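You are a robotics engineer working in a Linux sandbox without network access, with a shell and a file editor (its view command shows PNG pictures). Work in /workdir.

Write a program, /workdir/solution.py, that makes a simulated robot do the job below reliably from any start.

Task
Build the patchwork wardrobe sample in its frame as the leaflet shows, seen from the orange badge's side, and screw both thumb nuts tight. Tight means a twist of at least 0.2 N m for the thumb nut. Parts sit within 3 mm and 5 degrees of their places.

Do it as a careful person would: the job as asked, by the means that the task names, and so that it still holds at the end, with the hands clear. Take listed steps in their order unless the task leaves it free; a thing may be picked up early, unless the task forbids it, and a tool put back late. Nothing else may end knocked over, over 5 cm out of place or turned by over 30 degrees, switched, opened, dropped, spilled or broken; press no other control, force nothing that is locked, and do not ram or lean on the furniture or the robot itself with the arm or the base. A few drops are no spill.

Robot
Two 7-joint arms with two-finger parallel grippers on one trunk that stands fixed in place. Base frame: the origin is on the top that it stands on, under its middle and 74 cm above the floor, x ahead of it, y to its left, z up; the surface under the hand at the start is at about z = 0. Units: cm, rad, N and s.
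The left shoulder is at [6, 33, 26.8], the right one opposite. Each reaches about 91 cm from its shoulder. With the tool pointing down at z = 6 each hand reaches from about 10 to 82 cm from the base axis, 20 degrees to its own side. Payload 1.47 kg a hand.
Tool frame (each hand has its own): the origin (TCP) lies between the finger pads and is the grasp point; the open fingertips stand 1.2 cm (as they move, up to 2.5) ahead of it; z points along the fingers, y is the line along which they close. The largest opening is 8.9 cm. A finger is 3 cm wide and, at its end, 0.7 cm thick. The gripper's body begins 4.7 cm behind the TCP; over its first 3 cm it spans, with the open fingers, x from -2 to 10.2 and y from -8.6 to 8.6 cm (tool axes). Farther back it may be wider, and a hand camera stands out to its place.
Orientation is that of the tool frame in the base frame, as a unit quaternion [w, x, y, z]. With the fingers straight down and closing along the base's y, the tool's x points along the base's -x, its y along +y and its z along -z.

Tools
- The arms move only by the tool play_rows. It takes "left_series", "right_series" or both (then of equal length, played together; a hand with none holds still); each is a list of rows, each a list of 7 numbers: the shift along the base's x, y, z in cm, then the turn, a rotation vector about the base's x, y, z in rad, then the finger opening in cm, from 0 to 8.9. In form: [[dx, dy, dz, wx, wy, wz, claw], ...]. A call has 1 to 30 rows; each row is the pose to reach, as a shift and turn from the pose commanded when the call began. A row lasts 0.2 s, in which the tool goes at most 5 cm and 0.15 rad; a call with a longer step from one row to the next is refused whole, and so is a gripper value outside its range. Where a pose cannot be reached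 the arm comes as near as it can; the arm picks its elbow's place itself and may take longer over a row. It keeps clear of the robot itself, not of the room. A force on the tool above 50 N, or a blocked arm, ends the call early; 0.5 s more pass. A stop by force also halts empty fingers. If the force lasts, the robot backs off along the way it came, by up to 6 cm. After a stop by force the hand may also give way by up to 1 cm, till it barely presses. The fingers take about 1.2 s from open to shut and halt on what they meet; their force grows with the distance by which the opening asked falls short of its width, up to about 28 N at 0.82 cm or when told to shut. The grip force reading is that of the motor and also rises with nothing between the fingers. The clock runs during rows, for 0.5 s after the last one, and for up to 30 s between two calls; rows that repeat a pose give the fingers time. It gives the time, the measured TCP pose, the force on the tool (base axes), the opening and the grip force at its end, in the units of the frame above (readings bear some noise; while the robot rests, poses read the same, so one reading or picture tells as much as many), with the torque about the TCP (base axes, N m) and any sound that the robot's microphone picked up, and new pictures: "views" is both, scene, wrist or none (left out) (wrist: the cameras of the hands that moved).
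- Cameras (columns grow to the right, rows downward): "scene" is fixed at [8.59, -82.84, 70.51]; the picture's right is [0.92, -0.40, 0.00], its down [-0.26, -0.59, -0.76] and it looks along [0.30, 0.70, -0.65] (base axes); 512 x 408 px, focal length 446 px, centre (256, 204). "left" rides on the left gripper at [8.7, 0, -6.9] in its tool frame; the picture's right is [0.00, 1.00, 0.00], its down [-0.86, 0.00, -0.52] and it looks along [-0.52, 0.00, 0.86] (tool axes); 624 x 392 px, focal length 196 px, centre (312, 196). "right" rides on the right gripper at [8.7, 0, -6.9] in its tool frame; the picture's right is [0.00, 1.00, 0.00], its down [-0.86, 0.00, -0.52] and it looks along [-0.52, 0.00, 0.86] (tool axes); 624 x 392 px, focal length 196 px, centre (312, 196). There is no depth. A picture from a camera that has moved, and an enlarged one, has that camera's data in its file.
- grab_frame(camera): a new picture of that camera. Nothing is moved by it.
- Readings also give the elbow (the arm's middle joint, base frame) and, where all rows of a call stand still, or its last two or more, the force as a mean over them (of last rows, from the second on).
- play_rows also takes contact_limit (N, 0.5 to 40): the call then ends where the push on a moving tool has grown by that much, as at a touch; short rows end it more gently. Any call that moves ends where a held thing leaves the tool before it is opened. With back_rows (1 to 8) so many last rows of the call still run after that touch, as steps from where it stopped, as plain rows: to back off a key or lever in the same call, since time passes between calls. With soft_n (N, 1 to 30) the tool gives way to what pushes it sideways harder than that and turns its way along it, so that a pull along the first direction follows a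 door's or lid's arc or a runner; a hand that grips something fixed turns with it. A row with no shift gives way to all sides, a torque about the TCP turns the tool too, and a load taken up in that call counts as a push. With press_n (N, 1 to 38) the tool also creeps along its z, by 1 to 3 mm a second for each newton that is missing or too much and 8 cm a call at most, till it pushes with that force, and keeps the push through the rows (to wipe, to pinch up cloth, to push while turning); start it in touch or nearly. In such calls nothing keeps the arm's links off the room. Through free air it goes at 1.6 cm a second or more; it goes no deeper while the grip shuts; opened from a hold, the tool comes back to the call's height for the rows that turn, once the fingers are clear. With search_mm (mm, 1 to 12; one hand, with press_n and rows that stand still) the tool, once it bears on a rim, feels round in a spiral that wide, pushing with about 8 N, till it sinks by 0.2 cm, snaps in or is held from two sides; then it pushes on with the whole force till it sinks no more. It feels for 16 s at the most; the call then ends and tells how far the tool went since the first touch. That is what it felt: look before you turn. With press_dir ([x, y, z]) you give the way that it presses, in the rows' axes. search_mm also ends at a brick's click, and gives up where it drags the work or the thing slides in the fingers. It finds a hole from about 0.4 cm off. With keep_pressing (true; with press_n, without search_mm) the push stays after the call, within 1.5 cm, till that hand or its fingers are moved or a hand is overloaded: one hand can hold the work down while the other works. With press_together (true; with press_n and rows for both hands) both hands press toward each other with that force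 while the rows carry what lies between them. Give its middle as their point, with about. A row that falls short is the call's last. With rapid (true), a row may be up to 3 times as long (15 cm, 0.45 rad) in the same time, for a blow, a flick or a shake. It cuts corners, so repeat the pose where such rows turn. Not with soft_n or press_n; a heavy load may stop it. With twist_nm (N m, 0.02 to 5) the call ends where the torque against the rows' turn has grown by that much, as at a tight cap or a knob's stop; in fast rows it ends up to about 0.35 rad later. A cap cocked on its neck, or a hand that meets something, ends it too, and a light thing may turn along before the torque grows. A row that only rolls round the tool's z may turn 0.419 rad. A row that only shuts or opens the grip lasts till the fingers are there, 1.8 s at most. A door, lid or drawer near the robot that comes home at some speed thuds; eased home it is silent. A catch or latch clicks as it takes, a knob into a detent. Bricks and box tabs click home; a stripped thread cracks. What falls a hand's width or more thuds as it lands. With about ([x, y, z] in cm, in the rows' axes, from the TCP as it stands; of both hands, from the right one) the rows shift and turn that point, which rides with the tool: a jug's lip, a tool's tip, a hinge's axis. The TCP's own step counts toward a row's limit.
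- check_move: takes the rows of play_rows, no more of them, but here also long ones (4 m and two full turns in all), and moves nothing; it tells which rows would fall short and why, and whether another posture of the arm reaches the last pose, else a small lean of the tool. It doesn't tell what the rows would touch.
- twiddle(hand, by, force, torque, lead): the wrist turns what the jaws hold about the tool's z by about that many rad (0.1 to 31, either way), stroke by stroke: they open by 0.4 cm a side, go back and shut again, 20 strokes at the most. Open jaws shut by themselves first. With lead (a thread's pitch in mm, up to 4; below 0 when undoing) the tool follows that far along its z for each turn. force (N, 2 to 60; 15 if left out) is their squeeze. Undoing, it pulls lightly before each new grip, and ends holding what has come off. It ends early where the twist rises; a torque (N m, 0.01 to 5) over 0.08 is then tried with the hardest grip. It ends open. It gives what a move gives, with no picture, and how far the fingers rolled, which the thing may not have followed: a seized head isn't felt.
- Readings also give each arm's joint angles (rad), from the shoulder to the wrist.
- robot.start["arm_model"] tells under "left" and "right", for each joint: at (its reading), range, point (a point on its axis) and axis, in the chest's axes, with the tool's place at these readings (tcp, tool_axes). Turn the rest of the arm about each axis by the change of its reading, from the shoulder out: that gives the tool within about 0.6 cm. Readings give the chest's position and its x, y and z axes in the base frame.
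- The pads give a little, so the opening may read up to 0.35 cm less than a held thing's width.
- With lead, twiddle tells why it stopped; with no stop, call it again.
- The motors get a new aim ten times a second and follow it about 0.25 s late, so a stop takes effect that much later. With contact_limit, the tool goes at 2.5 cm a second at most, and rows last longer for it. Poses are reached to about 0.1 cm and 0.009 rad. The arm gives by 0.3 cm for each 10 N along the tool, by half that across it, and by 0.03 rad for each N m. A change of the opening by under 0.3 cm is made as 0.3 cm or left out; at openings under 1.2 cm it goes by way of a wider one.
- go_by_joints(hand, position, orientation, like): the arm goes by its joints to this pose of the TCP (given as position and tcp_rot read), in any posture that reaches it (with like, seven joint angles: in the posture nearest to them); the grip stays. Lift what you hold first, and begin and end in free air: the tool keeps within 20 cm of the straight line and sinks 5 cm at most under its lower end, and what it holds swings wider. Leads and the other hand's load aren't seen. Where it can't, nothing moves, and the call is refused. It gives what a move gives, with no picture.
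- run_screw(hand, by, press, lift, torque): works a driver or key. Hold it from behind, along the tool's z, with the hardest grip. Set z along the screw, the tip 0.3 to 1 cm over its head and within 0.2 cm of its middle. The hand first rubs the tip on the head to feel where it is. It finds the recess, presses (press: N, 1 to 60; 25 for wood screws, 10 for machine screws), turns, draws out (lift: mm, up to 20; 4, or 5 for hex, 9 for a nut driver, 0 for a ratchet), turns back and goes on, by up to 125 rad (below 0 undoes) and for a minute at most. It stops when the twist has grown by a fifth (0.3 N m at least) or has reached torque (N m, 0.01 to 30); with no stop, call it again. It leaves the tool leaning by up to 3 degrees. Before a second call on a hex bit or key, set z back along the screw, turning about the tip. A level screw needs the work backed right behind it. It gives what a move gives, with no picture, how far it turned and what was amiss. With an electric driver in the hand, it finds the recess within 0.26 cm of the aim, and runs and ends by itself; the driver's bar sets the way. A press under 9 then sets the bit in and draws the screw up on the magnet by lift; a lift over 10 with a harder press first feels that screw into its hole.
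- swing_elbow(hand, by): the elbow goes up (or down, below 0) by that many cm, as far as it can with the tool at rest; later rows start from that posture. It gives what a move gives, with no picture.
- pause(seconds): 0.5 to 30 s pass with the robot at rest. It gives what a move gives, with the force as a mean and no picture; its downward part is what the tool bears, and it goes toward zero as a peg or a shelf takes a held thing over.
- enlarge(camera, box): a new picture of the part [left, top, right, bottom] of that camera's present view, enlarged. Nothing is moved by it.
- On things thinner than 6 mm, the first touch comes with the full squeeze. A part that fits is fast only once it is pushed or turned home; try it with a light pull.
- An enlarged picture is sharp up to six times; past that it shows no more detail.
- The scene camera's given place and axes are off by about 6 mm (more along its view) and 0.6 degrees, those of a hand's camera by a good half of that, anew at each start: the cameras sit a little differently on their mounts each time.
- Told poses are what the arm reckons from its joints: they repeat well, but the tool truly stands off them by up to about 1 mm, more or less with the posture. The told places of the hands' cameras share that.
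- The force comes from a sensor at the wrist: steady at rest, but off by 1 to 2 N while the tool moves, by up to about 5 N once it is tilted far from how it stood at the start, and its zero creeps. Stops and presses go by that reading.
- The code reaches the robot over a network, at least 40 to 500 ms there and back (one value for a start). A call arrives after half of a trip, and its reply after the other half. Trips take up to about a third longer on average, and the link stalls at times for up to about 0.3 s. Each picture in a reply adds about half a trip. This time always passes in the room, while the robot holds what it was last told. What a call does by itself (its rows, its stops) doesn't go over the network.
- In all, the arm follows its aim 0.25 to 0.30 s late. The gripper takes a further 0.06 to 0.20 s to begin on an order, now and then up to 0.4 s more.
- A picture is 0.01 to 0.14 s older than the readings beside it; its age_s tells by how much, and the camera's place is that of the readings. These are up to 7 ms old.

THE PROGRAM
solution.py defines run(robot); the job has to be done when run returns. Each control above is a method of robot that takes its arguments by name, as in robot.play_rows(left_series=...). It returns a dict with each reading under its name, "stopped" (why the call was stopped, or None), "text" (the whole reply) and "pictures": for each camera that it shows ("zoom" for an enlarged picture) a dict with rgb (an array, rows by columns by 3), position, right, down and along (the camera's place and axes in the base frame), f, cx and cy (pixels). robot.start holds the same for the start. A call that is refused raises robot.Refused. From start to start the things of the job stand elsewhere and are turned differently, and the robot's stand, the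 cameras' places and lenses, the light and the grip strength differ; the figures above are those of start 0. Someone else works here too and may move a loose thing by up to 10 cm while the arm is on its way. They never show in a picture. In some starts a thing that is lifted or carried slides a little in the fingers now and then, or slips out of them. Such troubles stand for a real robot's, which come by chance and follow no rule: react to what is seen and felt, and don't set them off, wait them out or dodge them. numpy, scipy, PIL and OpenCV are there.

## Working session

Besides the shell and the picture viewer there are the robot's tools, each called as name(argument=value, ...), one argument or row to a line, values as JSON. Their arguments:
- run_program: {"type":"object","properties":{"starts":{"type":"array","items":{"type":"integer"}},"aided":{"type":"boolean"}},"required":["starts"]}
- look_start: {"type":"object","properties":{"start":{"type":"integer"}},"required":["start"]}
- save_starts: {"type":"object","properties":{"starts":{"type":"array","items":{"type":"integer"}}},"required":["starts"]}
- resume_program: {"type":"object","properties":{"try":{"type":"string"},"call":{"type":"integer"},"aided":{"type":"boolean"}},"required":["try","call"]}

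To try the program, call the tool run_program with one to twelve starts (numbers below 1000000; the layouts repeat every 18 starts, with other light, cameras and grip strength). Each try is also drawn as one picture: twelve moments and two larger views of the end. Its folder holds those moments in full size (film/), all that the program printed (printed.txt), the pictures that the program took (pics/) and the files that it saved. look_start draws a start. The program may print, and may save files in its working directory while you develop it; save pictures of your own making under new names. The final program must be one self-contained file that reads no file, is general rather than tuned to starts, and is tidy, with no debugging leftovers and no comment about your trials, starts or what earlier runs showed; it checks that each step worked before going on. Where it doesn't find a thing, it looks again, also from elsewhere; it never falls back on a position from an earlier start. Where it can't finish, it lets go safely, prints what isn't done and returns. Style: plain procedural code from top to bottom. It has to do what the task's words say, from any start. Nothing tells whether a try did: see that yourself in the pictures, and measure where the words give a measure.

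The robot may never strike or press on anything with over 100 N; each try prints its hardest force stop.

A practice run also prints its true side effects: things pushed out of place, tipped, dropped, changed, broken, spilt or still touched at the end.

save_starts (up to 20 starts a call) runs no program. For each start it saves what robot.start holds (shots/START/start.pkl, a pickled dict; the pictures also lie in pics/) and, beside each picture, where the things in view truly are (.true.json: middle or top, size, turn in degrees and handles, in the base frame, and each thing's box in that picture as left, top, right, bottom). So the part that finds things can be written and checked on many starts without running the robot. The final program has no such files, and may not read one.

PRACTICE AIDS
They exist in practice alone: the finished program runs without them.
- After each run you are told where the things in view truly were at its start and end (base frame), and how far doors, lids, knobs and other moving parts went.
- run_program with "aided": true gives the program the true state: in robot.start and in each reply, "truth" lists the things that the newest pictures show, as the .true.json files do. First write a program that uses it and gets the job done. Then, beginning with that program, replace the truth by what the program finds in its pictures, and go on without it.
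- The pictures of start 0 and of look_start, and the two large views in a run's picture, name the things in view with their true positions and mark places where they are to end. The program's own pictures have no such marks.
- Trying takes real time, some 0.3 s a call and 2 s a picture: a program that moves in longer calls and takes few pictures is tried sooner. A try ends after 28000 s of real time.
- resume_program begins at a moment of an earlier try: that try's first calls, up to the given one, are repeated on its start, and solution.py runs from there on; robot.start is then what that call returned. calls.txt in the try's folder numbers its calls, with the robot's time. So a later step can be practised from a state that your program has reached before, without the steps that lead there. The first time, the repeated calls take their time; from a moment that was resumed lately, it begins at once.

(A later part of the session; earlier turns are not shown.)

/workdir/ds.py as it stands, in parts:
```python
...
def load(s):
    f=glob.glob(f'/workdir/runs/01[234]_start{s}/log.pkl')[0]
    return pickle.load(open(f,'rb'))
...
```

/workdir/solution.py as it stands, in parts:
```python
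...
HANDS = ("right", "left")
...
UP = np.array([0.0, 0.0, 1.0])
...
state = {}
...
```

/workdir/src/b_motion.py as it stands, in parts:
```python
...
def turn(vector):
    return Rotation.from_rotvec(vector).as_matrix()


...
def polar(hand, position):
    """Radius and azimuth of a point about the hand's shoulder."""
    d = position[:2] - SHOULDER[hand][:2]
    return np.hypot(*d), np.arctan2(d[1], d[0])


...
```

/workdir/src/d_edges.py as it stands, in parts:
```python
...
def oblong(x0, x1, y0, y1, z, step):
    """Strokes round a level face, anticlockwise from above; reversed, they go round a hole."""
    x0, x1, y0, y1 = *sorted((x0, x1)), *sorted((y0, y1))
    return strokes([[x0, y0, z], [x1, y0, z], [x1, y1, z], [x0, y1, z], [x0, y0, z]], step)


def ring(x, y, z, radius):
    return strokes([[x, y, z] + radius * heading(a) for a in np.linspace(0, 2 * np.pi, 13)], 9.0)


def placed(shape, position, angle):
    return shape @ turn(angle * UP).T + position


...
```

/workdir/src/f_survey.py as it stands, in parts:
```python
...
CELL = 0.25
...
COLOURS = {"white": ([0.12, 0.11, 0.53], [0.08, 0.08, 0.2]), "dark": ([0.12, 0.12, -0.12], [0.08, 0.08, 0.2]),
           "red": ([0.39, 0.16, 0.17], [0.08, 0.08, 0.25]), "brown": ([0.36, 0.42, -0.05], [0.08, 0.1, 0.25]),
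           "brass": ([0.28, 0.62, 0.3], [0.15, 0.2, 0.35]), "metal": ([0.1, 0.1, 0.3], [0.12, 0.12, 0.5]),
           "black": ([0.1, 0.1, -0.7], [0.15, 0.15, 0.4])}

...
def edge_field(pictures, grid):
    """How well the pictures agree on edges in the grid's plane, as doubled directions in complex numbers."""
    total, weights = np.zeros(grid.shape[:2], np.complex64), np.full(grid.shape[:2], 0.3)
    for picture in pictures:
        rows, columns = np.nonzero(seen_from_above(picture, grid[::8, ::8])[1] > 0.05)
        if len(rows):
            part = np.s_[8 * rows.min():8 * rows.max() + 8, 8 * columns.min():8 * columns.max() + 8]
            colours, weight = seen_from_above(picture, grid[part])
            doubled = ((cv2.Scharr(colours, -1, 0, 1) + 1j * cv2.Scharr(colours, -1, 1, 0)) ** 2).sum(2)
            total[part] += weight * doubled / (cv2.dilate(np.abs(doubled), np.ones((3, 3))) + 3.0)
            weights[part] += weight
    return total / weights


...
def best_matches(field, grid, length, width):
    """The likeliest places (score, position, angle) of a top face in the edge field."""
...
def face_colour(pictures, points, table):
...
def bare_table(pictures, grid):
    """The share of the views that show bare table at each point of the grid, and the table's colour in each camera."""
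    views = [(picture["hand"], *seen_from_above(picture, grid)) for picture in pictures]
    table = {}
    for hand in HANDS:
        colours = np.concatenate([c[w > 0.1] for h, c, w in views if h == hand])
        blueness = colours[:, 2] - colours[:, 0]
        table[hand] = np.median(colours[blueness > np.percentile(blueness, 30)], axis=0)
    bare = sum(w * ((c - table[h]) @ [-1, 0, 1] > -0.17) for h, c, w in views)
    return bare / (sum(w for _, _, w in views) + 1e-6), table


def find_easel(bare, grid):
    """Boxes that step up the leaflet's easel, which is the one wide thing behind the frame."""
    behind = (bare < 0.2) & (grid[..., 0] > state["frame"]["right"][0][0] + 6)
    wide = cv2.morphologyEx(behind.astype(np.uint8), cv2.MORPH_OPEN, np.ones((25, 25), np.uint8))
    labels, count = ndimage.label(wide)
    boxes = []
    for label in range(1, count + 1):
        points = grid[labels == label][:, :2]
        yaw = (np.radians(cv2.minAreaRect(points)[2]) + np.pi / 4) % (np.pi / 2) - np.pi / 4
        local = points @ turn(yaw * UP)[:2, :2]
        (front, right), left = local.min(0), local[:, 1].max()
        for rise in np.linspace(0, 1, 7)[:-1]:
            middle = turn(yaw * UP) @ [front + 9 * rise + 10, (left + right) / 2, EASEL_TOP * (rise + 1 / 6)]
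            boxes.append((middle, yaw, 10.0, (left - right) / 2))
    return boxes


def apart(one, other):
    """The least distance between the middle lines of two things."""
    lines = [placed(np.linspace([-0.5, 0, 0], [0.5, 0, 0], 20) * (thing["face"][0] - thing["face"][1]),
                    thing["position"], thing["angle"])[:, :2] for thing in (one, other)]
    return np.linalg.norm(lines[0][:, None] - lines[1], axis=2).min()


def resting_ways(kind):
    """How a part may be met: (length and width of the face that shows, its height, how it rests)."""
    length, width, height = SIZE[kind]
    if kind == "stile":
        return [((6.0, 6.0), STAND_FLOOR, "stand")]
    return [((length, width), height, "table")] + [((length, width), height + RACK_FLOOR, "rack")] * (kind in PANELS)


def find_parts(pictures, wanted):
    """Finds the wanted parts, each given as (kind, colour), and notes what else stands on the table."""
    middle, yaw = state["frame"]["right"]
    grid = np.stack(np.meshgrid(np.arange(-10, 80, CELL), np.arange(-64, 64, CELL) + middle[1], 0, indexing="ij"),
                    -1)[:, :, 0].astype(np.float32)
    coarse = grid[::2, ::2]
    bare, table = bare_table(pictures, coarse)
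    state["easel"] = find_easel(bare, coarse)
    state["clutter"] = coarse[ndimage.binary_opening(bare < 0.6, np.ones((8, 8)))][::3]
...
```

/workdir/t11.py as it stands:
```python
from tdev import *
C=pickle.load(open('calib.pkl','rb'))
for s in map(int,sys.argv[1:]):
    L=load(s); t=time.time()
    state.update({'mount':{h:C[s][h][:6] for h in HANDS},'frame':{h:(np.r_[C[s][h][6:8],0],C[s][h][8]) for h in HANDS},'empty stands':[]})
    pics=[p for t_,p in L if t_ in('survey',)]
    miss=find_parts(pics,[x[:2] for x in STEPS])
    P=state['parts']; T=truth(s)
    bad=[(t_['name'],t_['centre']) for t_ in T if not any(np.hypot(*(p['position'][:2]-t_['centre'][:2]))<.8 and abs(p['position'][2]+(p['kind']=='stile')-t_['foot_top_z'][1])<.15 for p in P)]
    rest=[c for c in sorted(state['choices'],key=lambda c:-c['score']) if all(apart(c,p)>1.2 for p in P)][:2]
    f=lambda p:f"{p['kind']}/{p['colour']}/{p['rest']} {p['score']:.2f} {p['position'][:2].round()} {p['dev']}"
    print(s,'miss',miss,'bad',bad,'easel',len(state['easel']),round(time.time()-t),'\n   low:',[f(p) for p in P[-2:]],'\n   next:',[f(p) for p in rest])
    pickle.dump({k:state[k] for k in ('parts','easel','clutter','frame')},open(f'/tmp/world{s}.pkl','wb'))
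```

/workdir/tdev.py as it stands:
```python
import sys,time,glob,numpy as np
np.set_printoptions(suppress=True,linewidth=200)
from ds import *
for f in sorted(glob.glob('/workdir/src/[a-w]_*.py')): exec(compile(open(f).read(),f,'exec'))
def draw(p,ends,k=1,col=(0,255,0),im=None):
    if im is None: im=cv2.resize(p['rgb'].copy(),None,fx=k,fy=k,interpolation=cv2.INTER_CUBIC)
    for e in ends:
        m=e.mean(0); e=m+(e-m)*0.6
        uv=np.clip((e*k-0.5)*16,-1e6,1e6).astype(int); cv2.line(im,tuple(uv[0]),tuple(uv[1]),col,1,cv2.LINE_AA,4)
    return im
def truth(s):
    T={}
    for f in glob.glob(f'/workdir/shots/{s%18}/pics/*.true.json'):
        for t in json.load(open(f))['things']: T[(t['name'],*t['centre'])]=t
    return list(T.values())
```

```bash
cd /workdir && sed -i 's/points = grid\[labels == label\]\[:, :2\]/points = grid[labels == label][:, :2].copy()/' src/f_survey.py; (python3 t11.py 18 19 20 21 22 23 24 25 26 > /tmp/o1 2>&1 & python3 t11.py 27 28 29 30 31 32 33 34 35 > /tmp/o2 2>&1; wait; cat /tmp/o1 /tmp/o2 | sed 's/np.float[0-9]*//g; s/array//g; s/, dtype=float32//g')
```

```text
18 miss [('low', 'dark')] bad [('low panel', [9.9, 17.1, 1.4])] easel 6 5 
   low: ['tall/dark/rack 0.30 [43. 31.] ((0.56), ([ 0.16,  0.14, -0.05]), 0.0)', 'nut/black/table 0.29 [ 26. -47.] ((0.88), ([ 0.15,  0.19, -0.55]), 0.0)'] 
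   next: ['stile/metal/stand 0.27 [-1.  1.] ((0.75), ([ 0.08, -0.04, -0.77]), 0.0)', 'stile/metal/stand 0.27 [-1. -1.] ((0.69), ([ 0.08, -0.03, -0.76]), 0.0)']
19 miss [] bad [] easel 18 5 
   low: ['medium/brown/rack 0.29 [ 21. -34.] ((0.4), ([ 0.39,  0.31, -0.13]), (0.02))', 'tall/dark/rack 0.21 [34. 26.] ((0.62), ([ 0.16,  0.13, -0.15]), 0.0)'] 
   next: ['stile/metal/stand 0.26 [-1.  0.] ((0.59), ([ 0.08, -0.02, -0.67]), 0.0)', 'medium/white/table 0.23 [13. -9.] ((0.69), ([0.03, 0.02, 0.17]), (0.14))']
20 miss [] bad [] easel 6 5 
   low: ['stile/metal/stand 0.32 [36. 15.] ((0.91), ([ 0.14,  0.12, -1.05]), 0.0)', 'tall/dark/rack 0.23 [44.  4.] ((0.6), ([ 0.15,  0.11, -0.03]), 0.0)'] 
   next: ['low/brown/rack 0.27 [28.  5.] ((0.42), ([ 0.28,  0.4 , -0.15]), (0.01))', 'low/brown/table 0.24 [26.  5.] ((0.54), ([ 0.32,  0.35, -0.27]), (0.02))']
21 miss [] bad [('low panel', [24.7, 23.0, 2.0])] easel 6 5 
   low: ['medium/brown/rack 0.29 [ 22. -34.] ((0.32), ([ 0.38,  0.39, -0.01]), 0.0)', 'stile/metal/stand 0.27 [ 39. -53.] ((1.0), ([ 0.14,  0.11, -0.97]), 0.0)'] 
   next: ['low/brown/rack 0.25 [ 25. -36.] ((0.27), ([0.27, 0.34, 0.01]), (0.04))', 'low/brown/rack 0.22 [28. 23.] ((0.41), ([ 0.35,  0.36, -0.32]), (0.03))']
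22 miss [] bad [('grooved stile', [33.6, 34.6, 10.6])] easel 6 5 
   low: ['low/dark/table 0.35 [25. 43.] ((0.95), ([ 0.16,  0.12, -0.05]), 0.0)', 'stile/metal/stand 0.25 [-1.  1.] ((0.8), ([ 0.06, -0.03, -0.77]), 0.0)'] 
   next: ['low/white/rack 0.26 [ 56. -64.] ((0.4), ([0.14, 0.14, 0.32]), (0.01))', 'rail/metal/table 0.26 [73.  2.] ((0.56), ([ 0.01,  0.02, -0.08]), (0.02))']
23 miss [] bad [] easel 6 5 
   low: ['nut/black/table 0.30 [ 24. -47.] ((0.99), ([ 0.15,  0.32, -0.6 ]), (0.05))', 'stile/metal/stand 0.28 [50. 27.] ((0.95), ([ 0.14,  0.11, -1.14]), (0.01))'] 
   next: ['strip/brass/table 0.25 [29. 15.] ((0.69), ([0.29, 0.35, 0.04]), (0.05))', 'low/brown/rack 0.24 [34. 15.] ((0.39), ([ 0.26,  0.36, -0.02]), (0.04))']
24 miss [] bad [] easel 6 5 
   low: ['low/brown/rack 0.33 [30. 21.] ((0.47), ([ 0.39,  0.4 , -0.09]), 0.0)', 'stile/metal/stand 0.30 [ 40. -48.] ((1.0), ([ 0.12,  0.11, -1.13]), (0.01))'] 
   next: ['tall/dark/table 0.31 [ 21. -12.] ((0.74), ([0.09, 0.17, 0.06]), (0.02))', 'tall/dark/table 0.31 [ 20. -13.] ((0.71), ([0.05, 0.15, 0.05]), (0.03))']
25 miss [] bad [] easel 6 5 
   low: ['tall/dark/rack 0.29 [53. 23.] ((0.6), ([ 0.16,  0.13, -0.09]), 0.0)', 'stile/metal/stand 0.28 [52. 34.] ((0.95), ([ 0.15,  0.11, -1.13]), (0.01))'] 
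   next: ['tall/dark/rack 0.28 [ 70. -33.] ((0.08), ([0.16, 0.18, 0.07]), (0.03))', 'tall/dark/rack 0.28 [ 64. -45.] ((0.0), ([0.15, 0.17, 0.03]), (0.0))']
26 miss [] bad [('tall panel', [40.7, -26.3, 4.0])] easel 6 5 
   low: ['medium/brown/rack 0.31 [ 31. -28.] ((0.36), ([ 0.35,  0.41, -0.01]), 0.0)', 'stile/metal/stand 0.30 [ 49. -29.] ((0.93), ([ 0.14,  0.12, -1.05]), 0.0)'] 
   next: ['tall/white/rack 0.36 [ 41. -26.] ((0.59), ([0.14, 0.14, 0.51]), 0.0)', 'rail/metal/table 0.30 [8. 4.] ((0.76), ([ 0.05, -0.01, -0.06]), (0.02))']
27 miss [] bad [] easel 12 5 
   low: ['stile/metal/stand 0.29 [ 24. -41.] ((0.9), ([ 0.11,  0.14, -0.58]), 0.0)', 'tall/dark/rack 0.29 [39. 27.] ((0.59), ([ 0.15,  0.13, -0.1 ]), 0.0)'] 
   next: ['stile/metal/stand 0.27 [ 59. -17.] ((0.63), ([ 0.01,  0.03, -0.52]), 0.0)', 'stile/metal/stand 0.27 [ 59. -19.] ((0.55), ([ 0.02,  0.02, -0.62]), 0.0)']
28 miss [] bad [] easel 6 5 
   low: ['strip/brass/table 0.32 [15. -2.] ((0.95), ([0.31, 0.62, 0.3 ]), 0.0)', 'stile/metal/stand 0.31 [39. 42.] ((0.93), ([ 0.15,  0.14, -1.05]), 0.0)'] 
   next: ['tall/dark/rack 0.26 [ 66. -45.] ((0.0), ([0.17, 0.18, 0.04]), (0.03))', 'rail/metal/table 0.26 [30. 18.] ((0.68), ([ 0.02,  0.01, -0.16]), (0.04))']
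29 miss [] bad [] easel 6 5 
   low: ['stile/metal/stand 0.35 [34. 37.] ((0.93), ([ 0.13,  0.12, -1.08]), 0.0)', 'stile/metal/stand 0.26 [ 32. -48.] ((0.97), ([ 0.14,  0.12, -1.19]), (0.03))'] 
   next: ['stile/metal/stand 0.24 [-1.  1.] ((0.59), ([ 0.08, -0.04, -0.8 ]), 0.0)', 'low/dark/rack 0.24 [ 65. -63.] ((0.0), ([ 0.15,  0.2 , -0.14]), (0.01))']
30 miss [] bad [('tall panel', [36.5, 41.3, 4.0]), ('tall panel', [28.6, -19.1, 4.0])] easel 18 5 
   low: ['tall/dark/rack 0.30 [20.  8.] ((0.45), ([0.02, 0.08, 0.09]), (0.07))', 'stile/metal/stand 0.29 [37. 52.] ((0.92), ([ 0.14,  0.11, -1.14]), (0.01))'] 
   next: ['medium/brown/table 0.29 [11. 16.] ((0.64), ([0.32, 0.7 , 0.29]), (0.22))', 'tall/dark/rack 0.27 [36. 42.] ((0.6), ([ 0.16,  0.13, -0.06]), 0.0)']
31 miss [] bad [] easel 6 5 
   low: ['stile/metal/stand 0.34 [ 33. -17.] ((0.95), ([ 0.14,  0.12, -1.03]), 0.0)', 'tall/dark/rack 0.32 [44. 54.] ((0.6), ([ 0.16,  0.12, -0.11]), 0.0)'] 
   next: ['tall/dark/table 0.30 [13.  8.] ((0.73), ([-0.01, -0.  ,  0.07]), (0.14))', 'stile/metal/stand 0.28 [-1.  0.] ((0.58), ([ 0.08, -0.04, -0.78]), 0.0)']
32 miss [] bad [] easel 6 5 
   low: ['tall/dark/rack 0.31 [43. 29.] ((0.6), ([ 0.15,  0.12, -0.05]), 0.0)', 'stile/metal/stand 0.28 [42. 41.] ((0.94), ([ 0.12,  0.1 , -1.13]), (0.01))'] 
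   next: ['low/dark/rack 0.26 [ 26. -31.] ((0.3), ([ 0.15,  0.17, -0.25]), 0.0)', 'stile/metal/stand 0.26 [-2. -1.] ((0.73), ([ 0.08, -0.03, -0.82]), 0.0)']
33 miss [] bad [] easel 6 5 
   low: ['stile/metal/stand 0.34 [ 48. -18.] ((0.97), ([ 0.14,  0.12, -1.06]), 0.0)', 'stile/metal/stand 0.30 [37. 57.] ((0.99), ([ 0.13,  0.12, -1.1 ]), (0.0))'] 
   next: ['tall/dark/rack 0.29 [ 70. -43.] ((0.05), ([ 0.15,  0.16, -0.11]), 0.0)', 'stile/metal/stand 0.29 [-0. -0.] ((0.61), ([ 0.08, -0.03, -0.62]), 0.0)']
34 miss [] bad [] easel 6 5 
   low: ['stile/metal/stand 0.32 [41. 17.] ((0.96), ([ 0.15,  0.12, -1.12]), (0.01))', 'stile/metal/stand 0.28 [ 36. -71.] ((0.95), ([ 0.12,  0.11, -1.07]), 0.0)'] 
   next: ['rail/metal/table 0.25 [ 29. -28.] ((0.59), ([ 0.05,  0.03, -0.1 ]), (0.01))', 'rail/metal/table 0.24 [  8. -11.] ((0.72), ([-0.  ,  0.  , -0.08]), (0.04))']
35 miss [] bad [('tall panel', [38.3, 38.8, 4.0]), ('low panel', [26.2, -18.2, 2.0])] easel 18 5 
   low: ['stile/metal/stand 0.33 [ 41. -32.] ((0.95), ([ 0.13,  0.12, -0.94]), 0.0)', 'tall/dark/table 0.28 [20. 25.] ((0.88), ([ 0.05,  0.13, -0.03]), (0.0))'] 
   next: ['stile/metal/stand 0.28 [-1.  0.] ((0.6), ([ 0.07, -0.02, -0.72]), 0.0)', 'low/brown/rack 0.27 [27. 40.] ((0.37), ([ 0.31,  0.42, -0.11]), 0.0)']
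```

```bash
cd /workdir && python3 - <<'E'
s=open('src/f_survey.py').read()
a=s.index('def find_parts'); 
s=s[:a]+'''def could_be_there(position, rest):
    """Whether a loose part may be at this place: not in the frame, the easel, the robot or a stand emptied before."""
    taken = [frame_box(4.5, 20.0)] + state["easel"][:1] + [(p, 0.0, 4.0, 4.0) for p in state["empty stands"]]
    return (clearance(position[None] * [1, 1, 0], taken) > 0 and np.hypot(*position[:2]) > 5.0
            and all(polar(hand, position)[0] > 6.5 for hand in HANDS))


def find_parts(pictures, wanted):
    """Finds the wanted parts, each given as (kind, colour), and notes what else stands on the table."""
    def under(field, points):
        return ndimage.map_coordinates(field, ((points - coarse[0, 0])[:, :2] / (2 * CELL)).T, order=1).mean()

    across = np.arange(-64, 64, CELL) + state["frame"]["right"][0][1]
    grid = np.float32(np.meshgrid(np.arange(-10, 80, CELL), across, [0], indexing="ij"))[..., 0].transpose(1, 2, 0)
    coarse = grid[::2, ::2]
    bare, table = bare_table(pictures, coarse)
    wide = ndimage.binary_opening(bare < 0.25, np.ones((9, 9)))
    state["easel"], state["clutter"] = find_easel(bare, coarse), coarse[wide][::3]
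    choices = []
    for kind in {kind for kind, _ in wanted}:
        for (length, width), height, rest in resting_ways(kind):
            level = grid + np.float32(height * UP)
            inside = np.linspace([-0.4 * length, 0, 0], [0.4 * length, 0, 0], 9)
            if length == width:
                inside = ring(0, 0, 0, 0.3 * length)[:, 0]
            outside = oblong(-length / 2 - 1, length / 2 + 1, -width / 2 - 1.6, width / 2 + 1.6, 0, 1.0)[:, 0]
            for score, position, angle in best_matches(edge_field(pictures, level), level, length, width):
                if not could_be_there(position, rest):
                    continue
                points = placed(inside, position, angle)
                if rest == "rack":
                    doubt = 0.6 - under(wide.astype(float), points)
                else:
                    doubt = max(0.55 - under(bare, placed(outside, position, angle)), under(bare, points) - 0.5)
                colour = face_colour(pictures, points, table)
                for name in {name for k, name in wanted if k == kind}:
                    usual, spread = COLOURS["stand" if rest == "stand" else name]
                    odd = np.linalg.norm((colour - usual) / spread) - 1
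                    choices.append(dict(kind=kind, colour=name, position=position, angle=angle, rest=rest,
                                        face=(length, width), score=score - max(doubt, 0) - 0.1 * max(odd, 0)))
                    choices[-1]["dev"] = (round(doubt, 2), colour.round(2), round(odd, 1))  # DEV
    parts, missing = [], list(wanted)
    for part in sorted(choices, key=lambda part: -part["score"]):
        name = part["kind"], part["colour"]
        if part["score"] > 0.2 and name in missing and all(apart(part, other) > 1.2 for other in parts):
            missing.remove(name)
            parts.append(part)
    state["choices"] = choices  # DEV
    for part in parts:
        if part["rest"] == "stand":
            part["position"] = part["position"] + SIZE["stile"][2] * UP
    state["parts"] = parts
    return missing


'''
s=s.replace('''    bare = sum(w * ((c - table[h]) @ [-1, 0, 1] > -0.17) for h, c, w in views)''','''    bare = sum(w * ((c - table[h]) @ [-1, 0, 1] > -0.17) * (np.abs((c - table[h])[..., 1] + 0.05) < 0.45)
               for h, c, w in views)''')
s=s.replace('''"black": ([0.1, 0.1, -0.7], [0.15, 0.15, 0.4])}''','''"black": ([0.14, 0.2, -0.6], [0.12, 0.2, 0.4]), "stand": ([0.13, 0.12, -0.9], [0.08, 0.08, 0.5])}''')
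s=s.replace('''"metal": ([0.1, 0.1, 0.3], [0.12, 0.12, 0.5])''','''"metal": ([0.1, 0.1, 0.5], [0.1, 0.1, 0.3])''')
s=s.replace("np.full(grid.shape[:2], 0.3)","np.full(grid.shape[:2], 0.6)")
s=s.replace("could_be_there(position, rest)","could_be_there(position)")
a=s.index('def find_easel'); b=s.index('def apart')
s=s[:a]+'''def find_easel(bare, grid):
    """Boxes that step up the leaflet's easel, which is the largest thing behind the frame."""
    behind = (bare < 0.2) & (grid[..., 0] > state["frame"]["right"][0][0] + 6)
    labels, count = ndimage.label(ndimage.binary_opening(behind, np.ones((25, 25))))
    if not count:
        return []
    points = grid[labels == 1 + np.argmax(np.bincount(labels.ravel())[1:])][:, :2].copy()
    yaw = (np.radians(cv2.minAreaRect(points)[2]) + np.pi / 4) % (np.pi / 2) - np.pi / 4
    local = points @ turn(yaw * UP)[:2, :2]
    (front, right), left = local.min(0), local[:, 1].max()
    return [(turn(yaw * UP) @ [front + 9 * rise + 10, (left + right) / 2, EASEL_TOP * (rise + 1 / 6)],
             yaw, 10.0, (left - right) / 2) for rise in np.arange(6) / 6]


'''+s[b:]
s=s.replace('''    bare = sum(w * ((c''','''    bare = 0.02 + sum(w * ((c''').replace("(sum(w for _, _, w in views) + 1e-6), table","(0.02 + sum(w for _, _, w in views)), table").replace('''< 0.45)
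               for h, c, w in views)''','''< 0.45)
                      for h, c, w in views)''')
open('src/f_survey.py','w').write(s)
E
cat > src/g_plan.py <<'E'
# ---------------------------------------------------------------- planning

def frame_box(half_depth, half_length):
    middle, yaw = state["frame"]["right"]
    return middle + STUD_TOP * UP, yaw, half_depth, half_length


def clearance(points, boxes):
    """The least distance from points to upright boxes, each (middle of its top, angle, half length, half width)."""
    least = np.inf
    for top, angle, *half in boxes:
        local = (points - top) @ turn(angle * UP)
        beyond = np.c_[np.abs(local[:, :2]) - half, local[:, 2]]
        least = min(least, (np.linalg.norm(np.maximum(beyond, 0), axis=1) + np.minimum(beyond.max(1), 0)).min())
    return least


E
sed -i "s/in('survey',)/in('survey','cwide')/" t11.py
(python3 t11.py 18 19 20 21 22 23 24 25 26 > /tmp/o1 2>&1 & python3 t11.py 27 28 29 30 31 32 33 34 35 > /tmp/o2 2>&1; wait; cat /tmp/o1 /tmp/o2 | sed 's/np.float[0-9]*//g; s/array//g; s/, dtype=float32//g; s/[()]//g')
python3 - <<'E'
import pickle
for s in range(18,36):
    w=pickle.load(open(f'/tmp/world{s}.pkl','rb')); e=w['easel'][0]; print(s,e[0].round(),round(e[1],2),round(e[3]),end=' | ')
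E
```

```text
18 miss ['low', 'dark'] bad ['low panel', [9.9, 17.1, 1.4]] easel 6 6 
   low: ['stile/metal/stand 0.29 [ 33. -40.] -0.29, [ 0.14,  0.12, -1.35], -0.1', 'nut/black/table 0.29 [ 26. -47.] -0.31, [ 0.2 ,  0.18, -0.6 ], -0.5'] 
   next: ['strip/brass/table 0.19 [ 24. -26.] -0.13, [ 0.29,  0.33, -0.04], 0.8', 'low/brown/rack 0.16 [30. 33.] -0.37, [ 0.25,  0.41, -0.15], 0.4']
19 miss ['stile', 'metal'] bad ['grooved stile', [23.4, -45.0, 10.6]] easel 6 6 
   low: ['stile/metal/stand 0.30 [42. 41.] -0.42, [ 0.12,  0.08, -1.37], 0.1', 'medium/brown/rack 0.29 [ 21. -34.] -0.4, [ 0.42,  0.52, -0.02], 0.2'] 
   next: ['stile/metal/stand 0.14 [ 24. -45.] -0.11, [ 0.26,  0.17, -1.34], 1.0', 'tall/dark/rack 0.09 [80. 25.] 0.04, [ 0.2 ,  0.2 , -0.06], 0.5']
20 miss [] bad [] easel 6 6 
   low: ['stile/metal/stand 0.28 [36. 15.] -0.32, [ 0.16,  0.09, -1.36], 0.1', 'stile/metal/stand 0.27 [ 38. -70.] -0.31, [ 0.2 ,  0.16, -0.99], 0.0'] 
   next: ['low/brown/rack 0.19 [34.  4.] -0.37, [ 0.28,  0.38, -0.12], 0.1', 'low/brown/rack 0.18 [28.  4.] -0.29, [ 0.34,  0.42, -0.26], -0.1']
21 miss [] bad ['low panel', [24.7, 23.0, 2.0]] easel 6 6 
   low: ['stile/metal/stand 0.28 [41. 35.] -0.29, [ 0.11,  0.1 , -1.36], -0.0', 'stile/metal/stand 0.23 [ 39. -53.] -0.42, [ 0.15,  0.07, -1.35], 0.1'] 
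   next: ['medium/brown/rack 0.16 [ 20. -33.] -0.31, [ 0.27,  0.39, -0.17], 0.2', 'low/brown/rack 0.14 [30. 23.] -0.37, [ 0.28,  0.39, -0.35], 0.6']
22 miss [] bad [] easel 6 6 
   low: ['low/dark/table 0.31 [25. 43.] -0.37, [ 0.16,  0.12, -0.21], -0.4', 'stile/metal/stand 0.20 [34. 35.] -0.27, [ 0.15,  0.12, -1.41], 0.0'] 
   next: ['low/brown/rack 0.24 [28. 23.] -0.29, [ 0.33,  0.39, -0.29], 0.1', 'low/brown/rack 0.18 [ 38. -34.] -0.32, [ 0.3 ,  0.39, -0.24], 0.1']
23 miss [] bad [] easel 6 6 
   low: ['stile/metal/stand 0.30 [ 34. -62.] -0.36, [ 0.17,  0.12, -1.34], 0.0', 'stile/metal/stand 0.24 [50. 27.] -0.31, [ 0.14,  0.11, -1.31], -0.2'] 
   next: ['low/brown/rack 0.26 [32. 14.] -0.29, [ 0.33,  0.45, -0.26], -0.0', 'low/brown/rack 0.19 [42. 15.] -0.29, [ 0.3 ,  0.38, -0.37], 0.5']
24 miss [] bad [] easel 6 5 
   low: ['stile/metal/stand 0.33 [35. 37.] -0.37, [ 0.14,  0.13, -1.23], -0.3', 'stile/metal/stand 0.26 [ 40. -48.] -0.42, [ 0.13,  0.14, -1.26], -0.2'] 
   next: ['strip/brass/table 0.18 [ 20. -35.] -0.12, [0.29, 0.35, 0.07], 0.5', 'low/brown/rack 0.15 [ 22. -35.] -0.4, [ 0.28,  0.31, -0.09], 0.5']
25 miss [] bad [] easel 6 4 
   low: ['stile/metal/stand 0.30 [ 39. -55.] -0.37, [ 0.14,  0.13, -1.32], -0.2', 'stile/metal/stand 0.25 [52. 34.] -0.34, [ 0.16,  0.11, -1.39], 0.1'] 
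   next: ['low/brown/rack 0.18 [40. 17.] -0.29, [ 0.28,  0.36, -0.16], 0.3', 'strip/brass/table 0.18 [ 22. -40.] -0.13, [0.28, 0.33, 0.03], 0.6']
26 miss [] bad [] easel 6 4 
   low: ['stile/metal/stand 0.30 [43. 50.] -0.24, [ 0.15,  0.12, -1.4 ], 0.0', 'stile/metal/stand 0.27 [ 49. -29.] -0.33, [ 0.11,  0.08, -1.29], -0.1'] 
   next: ['strip/brass/table 0.13 [32. 39.] -0.06, [ 0.31,  0.42, -0.42], 1.3', 'stile/metal/stand 0.12 [30. -2.] 0.0, [ 0.04,  0.09, -0.09], 1.0']
27 miss [] bad [] easel 6 6 
   low: ['stile/metal/stand 0.31 [36. 45.] -0.4, [ 0.13,  0.11, -1.32], -0.1', 'stile/metal/stand 0.23 [ 24. -41.] -0.26, [ 0.12,  0.12, -0.98], -0.8'] 
   next: ['low/brown/table 0.20 [20. 27.] -0.04, [ 0.29,  0.42, -0.23], 0.1', 'strip/brass/table 0.19 [20. 28.] -0.08, [ 0.32,  0.38, -0.43], 1.4']
28 miss [] bad [] easel 6 6 
   low: ['stile/metal/stand 0.30 [ 48. -47.] -0.4, [ 0.15,  0.09, -1.37], 0.1', 'stile/metal/stand 0.27 [39. 42.] -0.33, [ 0.17,  0.13, -1.29], -0.1'] 
   next: ['low/brown/table 0.24 [25. 28.] -0.02, [ 0.31,  0.39, -0.19], -0.1', 'low/brown/rack 0.23 [25. 28.] -0.29, [ 0.26,  0.37, -0.18], 0.5']
29 miss [] bad [] easel 6 6 
   low: ['stile/metal/stand 0.29 [34. 37.] -0.34, [ 0.13,  0.09, -1.35], -0.0', 'stile/metal/stand 0.26 [ 32. -48.] -0.34, [ 0.13,  0.13, -1.29], -0.2'] 
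   next: ['low/brown/rack 0.14 [35. 25.] -0.37, [ 0.31,  0.37, -0.41], 0.6', 'low/brown/table 0.13 [29. 25.] -0.03, [ 0.32,  0.42, -0.43], 0.6']
30 miss [] bad [] easel 6 6 
   low: ['stile/metal/stand 0.29 [ 41. -31.] -0.41, [ 0.11,  0.13, -1.21], -0.3', 'stile/metal/stand 0.28 [37. 52.] -0.22, [ 0.14,  0.11, -1.36], -0.0'] 
   next: ['low/brown/rack 0.20 [22. 41.] -0.29, [ 0.26,  0.42, -0.21], 0.4', 'stile/metal/stand 0.16 [35. 39.] 0.05, [ 0.16,  0.14, -1.  ], -0.5']
31 miss [] bad [] easel 6 7 
   low: ['stile/metal/stand 0.33 [ 33. -17.] -0.38, [ 0.11,  0.11, -1.34], -0.1', 'stile/metal/stand 0.31 [39. 70.] -0.39, [ 0.12,  0.09, -1.23], -0.3'] 
   next: ['low/brown/table 0.21 [25. 54.] -0.0, [ 0.33,  0.39, -0.17], -0.3', 'strip/brass/table 0.18 [30. -4.] -0.14, [ 0.29,  0.35, -0.03], 0.7']
32 miss [] bad [] easel 6 6 
   low: ['stile/metal/stand 0.29 [ 40. -48.] -0.41, [ 0.11,  0.11, -1.32], -0.1', 'stile/metal/stand 0.26 [42. 41.] -0.31, [ 0.15,  0.1 , -1.38], -0.0'] 
   next: ['low/brown/rack 0.23 [27. 27.] -0.29, [ 0.37,  0.42, -0.29], -0.0', 'low/brown/rack 0.19 [ 24. -31.] -0.29, [ 0.29,  0.32, -0.23], 0.5']
33 miss [] bad [] easel 6 5 
   low: ['stile/metal/stand 0.31 [ 48. -18.] -0.34, [ 0.13,  0.12, -1.25], -0.3', 'stile/metal/stand 0.25 [38. 57.] -0.37, [ 0.12,  0.12, -1.23], -0.3'] 
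   next: ['low/brown/rack 0.20 [ 27. -14.] -0.4, [ 0.33,  0.37, -0.19], -0.2', 'low/brown/rack 0.19 [ 29. -14.] -0.4, [ 0.32,  0.37, -0.02], -0.3']
34 miss [] bad [] easel 6 5 
   low: ['stile/metal/stand 0.28 [40. 17.] -0.34, [ 0.13,  0.1 , -1.45], 0.1', 'stile/metal/stand 0.22 [ 36. -71.] -0.3, [ 0.19,  0.14, -1.25], -0.0'] 
   next: ['low/brown/rack 0.19 [28.  4.] -0.4, [ 0.34,  0.39, -0.35], 0.3', 'low/brown/rack 0.17 [26.  3.] -0.32, [ 0.24,  0.42, -0.24], 0.6']
35 miss [] bad [] easel 6 4 
   low: ['stile/metal/stand 0.30 [36. 53.] -0.35, [ 0.14,  0.14, -1.31], -0.1', 'stile/metal/stand 0.27 [ 41. -32.] -0.31, [ 0.14,  0.1 , -1.34], -0.1'] 
   next: ['low/brown/table 0.23 [19. 41.] -0.0, [ 0.36,  0.42, -0.34], 0.2', 'low/brown/rack 0.20 [22. 39.] -0.29, [ 0.31,  0.47, -0.18], -0.1']
18 [ 58. -32.   5.] 0.0 21 | 19 [ 59. -46.   5.] 0.0 19 | 20 [ 67. -64.   5.] 0.0 23 | 21 [ 66. -50.   5.] 0.0 20 | 22 [ 66. -49.   5.] 0.0 21 | 23 [ 64. -59.   5.] 0.0 21 | 24 [ 61. -43.   5.] 0.0 20 | 25 [ 66. -47.   5.] 0.0 23 | 26 [ 64. -35.   5.] 0.0 21 | 27 [ 47. -34.   5.] 0.0 21 | 28 [ 66. -44.   5.] 0.0 20 | 29 [ 64. -50.   5.] 0.0 20 | 30 [ 58. -31.   5.] 0.0 21 | 31 [ 62. -20.   5.] 0.0 20 | 32 [ 64. -39.   5.] 0.0 21 | 33 [ 66. -29.   5.] 0.0 21 | 34 [ 66. -70.   5.] 0.0 20 | 35 [ 60. -35.   5.] 0.0 20 | 
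```

```bash
cd /workdir; ls; ls src; wc -l src/*; cat src/a_head.py src/b_motion.py
```

```text
build.sh
calib.pkl
devlib.py
ds.py
e1.py
e2.py
e3.py
e4.py
e5.py
e6.py
fitdev.py
mk.sh
mont.py
pics
runs
shots
solution.py
src
start0
stitch.py
t1.py
t10.py
t11.py
t2.py
t3.py
t4.py
t5.py
t6.py
t7.py
t8.py
t9.py
tcal.py
tdev.py
a_head.py
b_motion.py
c_camera.py
d_edges.py
e_shapes.py
f_survey.py
g_plan.py
x_check.py
x_survey.py
   50 src/a_head.py
  187 src/b_motion.py
   47 src/c_camera.py
  100 src/d_edges.py
   46 src/e_shapes.py
  254 src/f_survey.py
   17 src/g_plan.py
   32 src/x_check.py
   69 src/x_survey.py
  802 total
"""Builds the patchwork wardrobe sample: stiles, panels and strips, top rail, thumb nuts.

Lengths are in cm and angles in rad. Everything is found with the hand cameras, whose
mounts are first calibrated on the frame. A pose is a pair (position, axes). A hand's
"bearing" is the direction, seen from above, in which its camera stands out (the tool's x).
A part's own origin is the middle of its top face; the fingers close along its y.
The frame's x points away from the badge and its y to the left.
"""
import cv2
import numpy as np
from scipy import fft, ndimage
from scipy.optimize import least_squares
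from scipy.spatial.transform import Rotation

HANDS = ("right", "left")
OTHER = {"right": "left", "left": "right"}
SIDE = {"right": -1.0, "left": 1.0}
SHOULDER = {"right": np.array([6.0, -33.0, 26.8]), "left": np.array([6.0, 33.0, 26.8])}
CAMERA = np.array([8.7, 0.0, -6.9])
CAMERA_AXES = np.array([[0.0, -0.8563, -0.5165], [1.0, 0.0, 0.0], [0.0, -0.5165, 0.8563]])
WIDE_OPEN = 8.9
UP = np.array([0.0, 0.0, 1.0])

# The leaflet's steps: (kind, colour, bay or side), with the left bay as 1 and the right one as -1.
STRIPS = [("strip", "brass", 0), ("strip", "brass", 1), ("strip", "brass", -1)]
STEPS = [("stile", "metal", 1), ("stile", "metal", -1),
         ("medium", "red", 0), ("tall", "dark", 1), ("medium", "white", -1), *STRIPS,
         ("tall", "white", 0), ("medium", "brown", 1), ("low", "brown", -1), *STRIPS,
         ("low", "dark", 0), ("low", "white", 1), ("tall", "red", -1),
         ("rail", "metal", 0), ("nut", "black", 1), ("nut", "black", -1)]
SIZE = {"strip": (11.0, 1.0, 1.2), "low": (11.0, 1.0, 2.8), "medium": (11.0, 1.0, 4.4), "tall": (11.0, 1.0, 6.8),
        "stile": (1.9, 2.0, 18.6), "rail": (38.0, 2.2, 1.3), "nut": (2.6, 2.6, 1.65)}
PANELS = ("low", "medium", "tall")
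BAY_PITCH = 11.92
SILL = 4.0          # height of the bottom rail, on which the panels stand
STILE_TOP = 20.4
POST_TOP = 20.5
STUD_TOP = 23.2
RACK_FLOOR = 0.6
STAND_FLOOR = 0.8
EASEL_TOP = 27.5

robot = None
state = {}


class Trouble(Exception):
    """A step did not work."""


# ---------------------------------------------------------------- poses and moves

def wrap(angle):
    return (angle + np.pi) % (2 * np.pi) - np.pi


def heading(angle):
    return np.array([np.cos(angle), np.sin(angle), 0.0])


def turn(vector):
    return Rotation.from_rotvec(vector).as_matrix()


def turn_vector(matrix):
    return Rotation.from_matrix(matrix).as_rotvec()


def pointing_down(bearing):
    """Tool axes with the fingers straight down and the camera towards the bearing."""
    return np.column_stack([heading(bearing), heading(bearing - np.pi / 2), -UP])


def shortest_turn(start, end):
    """The least rotation vector that takes one direction into another."""
    axis = np.cross(start, end)
    size = np.linalg.norm(axis)
    return axis / size * np.arctan2(size, start @ end) if size > 1e-9 else np.zeros(3)


def lean_and_bearing(axes):
    lean = shortest_turn(-UP, axes[:, 2])
    x = turn(-lean) @ axes[:, 0]
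    return lean, np.arctan2(x[1], x[0])


def polar(hand, position):
    """Radius and azimuth of a point about the hand's shoulder."""
    d = position[:2] - SHOULDER[hand][:2]
    return np.hypot(*d), np.arctan2(d[1], d[0])


def around(hand, radius, azimuth, height):
    return SHOULDER[hand] * [1, 1, 0] + radius * heading(azimuth) + height * UP


def fingertip(gap):
    """How far the fingertips stand ahead of the TCP at this opening."""
    return np.sqrt(5.5 ** 2 - (gap / 2 - 0.9) ** 2) - 3.0


def measured(hand):
    w, x, y, z = state["reply"][hand + "_tcp_rot"]
    return np.array(state["reply"][hand + "_position"]), Rotation.from_quat([x, y, z, w]).as_matrix()


def finger_gap(hand):
    return state["reply"][hand + "_finger_gap"]


def as_rows(hand, poses):
    origin, origin_axes = state["aim"][hand]
    return [[float(v) for v in (*(p - origin), *turn_vector(axes @ origin_axes.T), state["claw"][hand])]
            for p, axes in poses]


def play(hand, poses, **options):
    """Plays poses (position, axes) as rows; gives why the arm stopped short, or None."""
    for first in range(0, len(poses), 30):
        chunk = poses[first:first + 30]
        start = state["aim"][hand]
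        state["reply"] = robot.play_rows(**{hand + "_series": as_rows(hand, chunk)}, **options)
        position, axes = measured(hand)
        goal, goal_axes = chunk[-1]
        error, twist = position - goal, turn_vector(axes @ goal_axes.T)
        stopped = state["reply"]["stopped"]
        if not stopped and np.linalg.norm(error) < 0.5 and np.linalg.norm(twist) < 0.04:
            state["aim"][hand] = goal + 0.15 * error, turn(0.15 * twist) @ goal_axes
            continue
        state["aim"][hand] = position, axes
        if stopped and "row's line" in stopped:
            line = straight([start] + chunk, 0.02, 0.002)
            state["aim"][hand] = min(line, key=lambda pose: np.linalg.norm(pose[0] - position))
        return stopped or "the arm fell short"
    return None


def straight(poses, step, turn_step=0.12):
    """Poses along straight lines through the given ones, in steps no longer than asked."""
    out = []
    for (p0, axes0), (p1, axes1) in zip(poses, poses[1:]):
        w = turn_vector(axes1 @ axes0.T)
        n = int(max(np.linalg.norm(p1 - p0) / step, np.linalg.norm(w) / turn_step)) + 1
        out += [(p0 + (p1 - p0) * i / n, turn(w * i / n) @ axes0) for i in range(1, n + 1)]
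    return out


def move(hand, position, axes=None, step=2.5, rest=0, **options):
    """Goes straight to a pose and rests there for some rows."""
    axes = state["aim"][hand][1] if axes is None else axes
    poses = straight([state["aim"][hand], (position, axes)], step)
    return play(hand, poses + poses[-1:] * rest, **options)


def set_claw(hand, opening):
    state["claw"][hand] = opening
    return play(hand, [state["aim"][hand]] * 2)


def wrist_roll(hand, position, axes):
    """The camera's bearing from the arm's outward direction; the wrist ends near half a turn."""
    return wrap(lean_and_bearing(axes)[1] - polar(hand, position)[1])


def wrist_centre(hand, position, axes):
    outward = heading(polar(hand, position - 24.7 * axes[:, 2])[1])
    across = outward - axes[:, 2] * (outward @ axes[:, 2])
    return position - 24.7 * axes[:, 2] - 7.6 * across / np.linalg.norm(across)


def in_reach(hand, position, axes):
    arm = wrist_centre(hand, position, axes) - SHOULDER[hand]
    return np.linalg.norm(arm) < 64.0 and np.hypot(*arm[:2]) > 14.5 and abs(wrist_roll(hand, position, axes)) < 2.8


def highest(radius):
    """How high the TCP gets at this radius, pointing down."""
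    return 2.1 + np.sqrt(max(63.5 ** 2 - (radius - 7.6) ** 2, 0))


def farthest(height):
    return 7.6 + np.sqrt(63.5 ** 2 - (height - 2.1) ** 2)


def swing(hand, corners):
    """Poses through the given ones that swing about the shoulder and keep within the wrist's range."""
    figures = [np.r_[polar(hand, p), p[2], wrist_roll(hand, p, axes), lean_and_bearing(axes)[0]]
               for p, axes in corners]
    poses = []
    for start, end in zip(figures, figures[1:]):
        change = end - start
        shift = np.linalg.norm(change[:3] * [1, max(start[0], end[0]), 1])
        twist = abs(change[1] + change[3]) + np.linalg.norm(change[4:])
        if shift > 0.05 or twist > 0.005:
            for t in [*np.linspace(0, 1, int(max(shift / 3.8, twist / 0.13)) + 2)[1:], 1.0]:
                radius, azimuth, height, roll, *lean = start + t * change
                poses.append((around(hand, radius, azimuth, height), turn(lean) @ pointing_down(azimuth + roll)))
    return poses + corners[-1:]


def way_up(hand, pose, height):
    """The corners of the way from a pose up to a travelling height."""
    radius, azimuth = polar(hand, pose[0])
    if pose[0][2] >= height and radius <= farthest(height):
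        return [pose]
    radius = max(radius, 25.0)
    upright = pointing_down(lean_and_bearing(pose[1])[1])
    return [pose, (around(hand, radius, azimuth, max(min(height, highest(radius)), pose[0][2])), upright),
            (around(hand, min(radius, farthest(height)), azimuth, height), upright)]


def route(hand, start, end, height):
    return swing(hand, way_up(hand, start, height) + way_up(hand, end, height)[::-1])


def can_follow(hand, poses):
    """Whether the arm can follow the poses from where it is without meeting the robot itself."""
    spaced = [poses[i] for i in np.unique(np.linspace(0, len(poses) - 1, 30).round().astype(int))]
    try:
        return "every row is in reach" in robot.check_move(**{hand + "_series": as_rows(hand, spaced)})["text"]
    except robot.Refused:
        return False


def travel(hand, pose, height=33.0):
    stopped = play(hand, route(hand, state["aim"][hand], pose, height))
    if stopped:
        raise Trouble(f"the {hand} hand did not get to {np.round(pose[0])}: {stopped}")


def park(hand):
    """Takes the hand out to its side, clear of the work and of the other arm."""
    pose = around(hand, 42.0, 1.6 * SIDE[hand], 38.0), pointing_down(1.6 * SIDE[hand])
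    if np.linalg.norm(state["aim"][hand][0] - pose[0]) > 2.0:
        travel(hand, pose)
```

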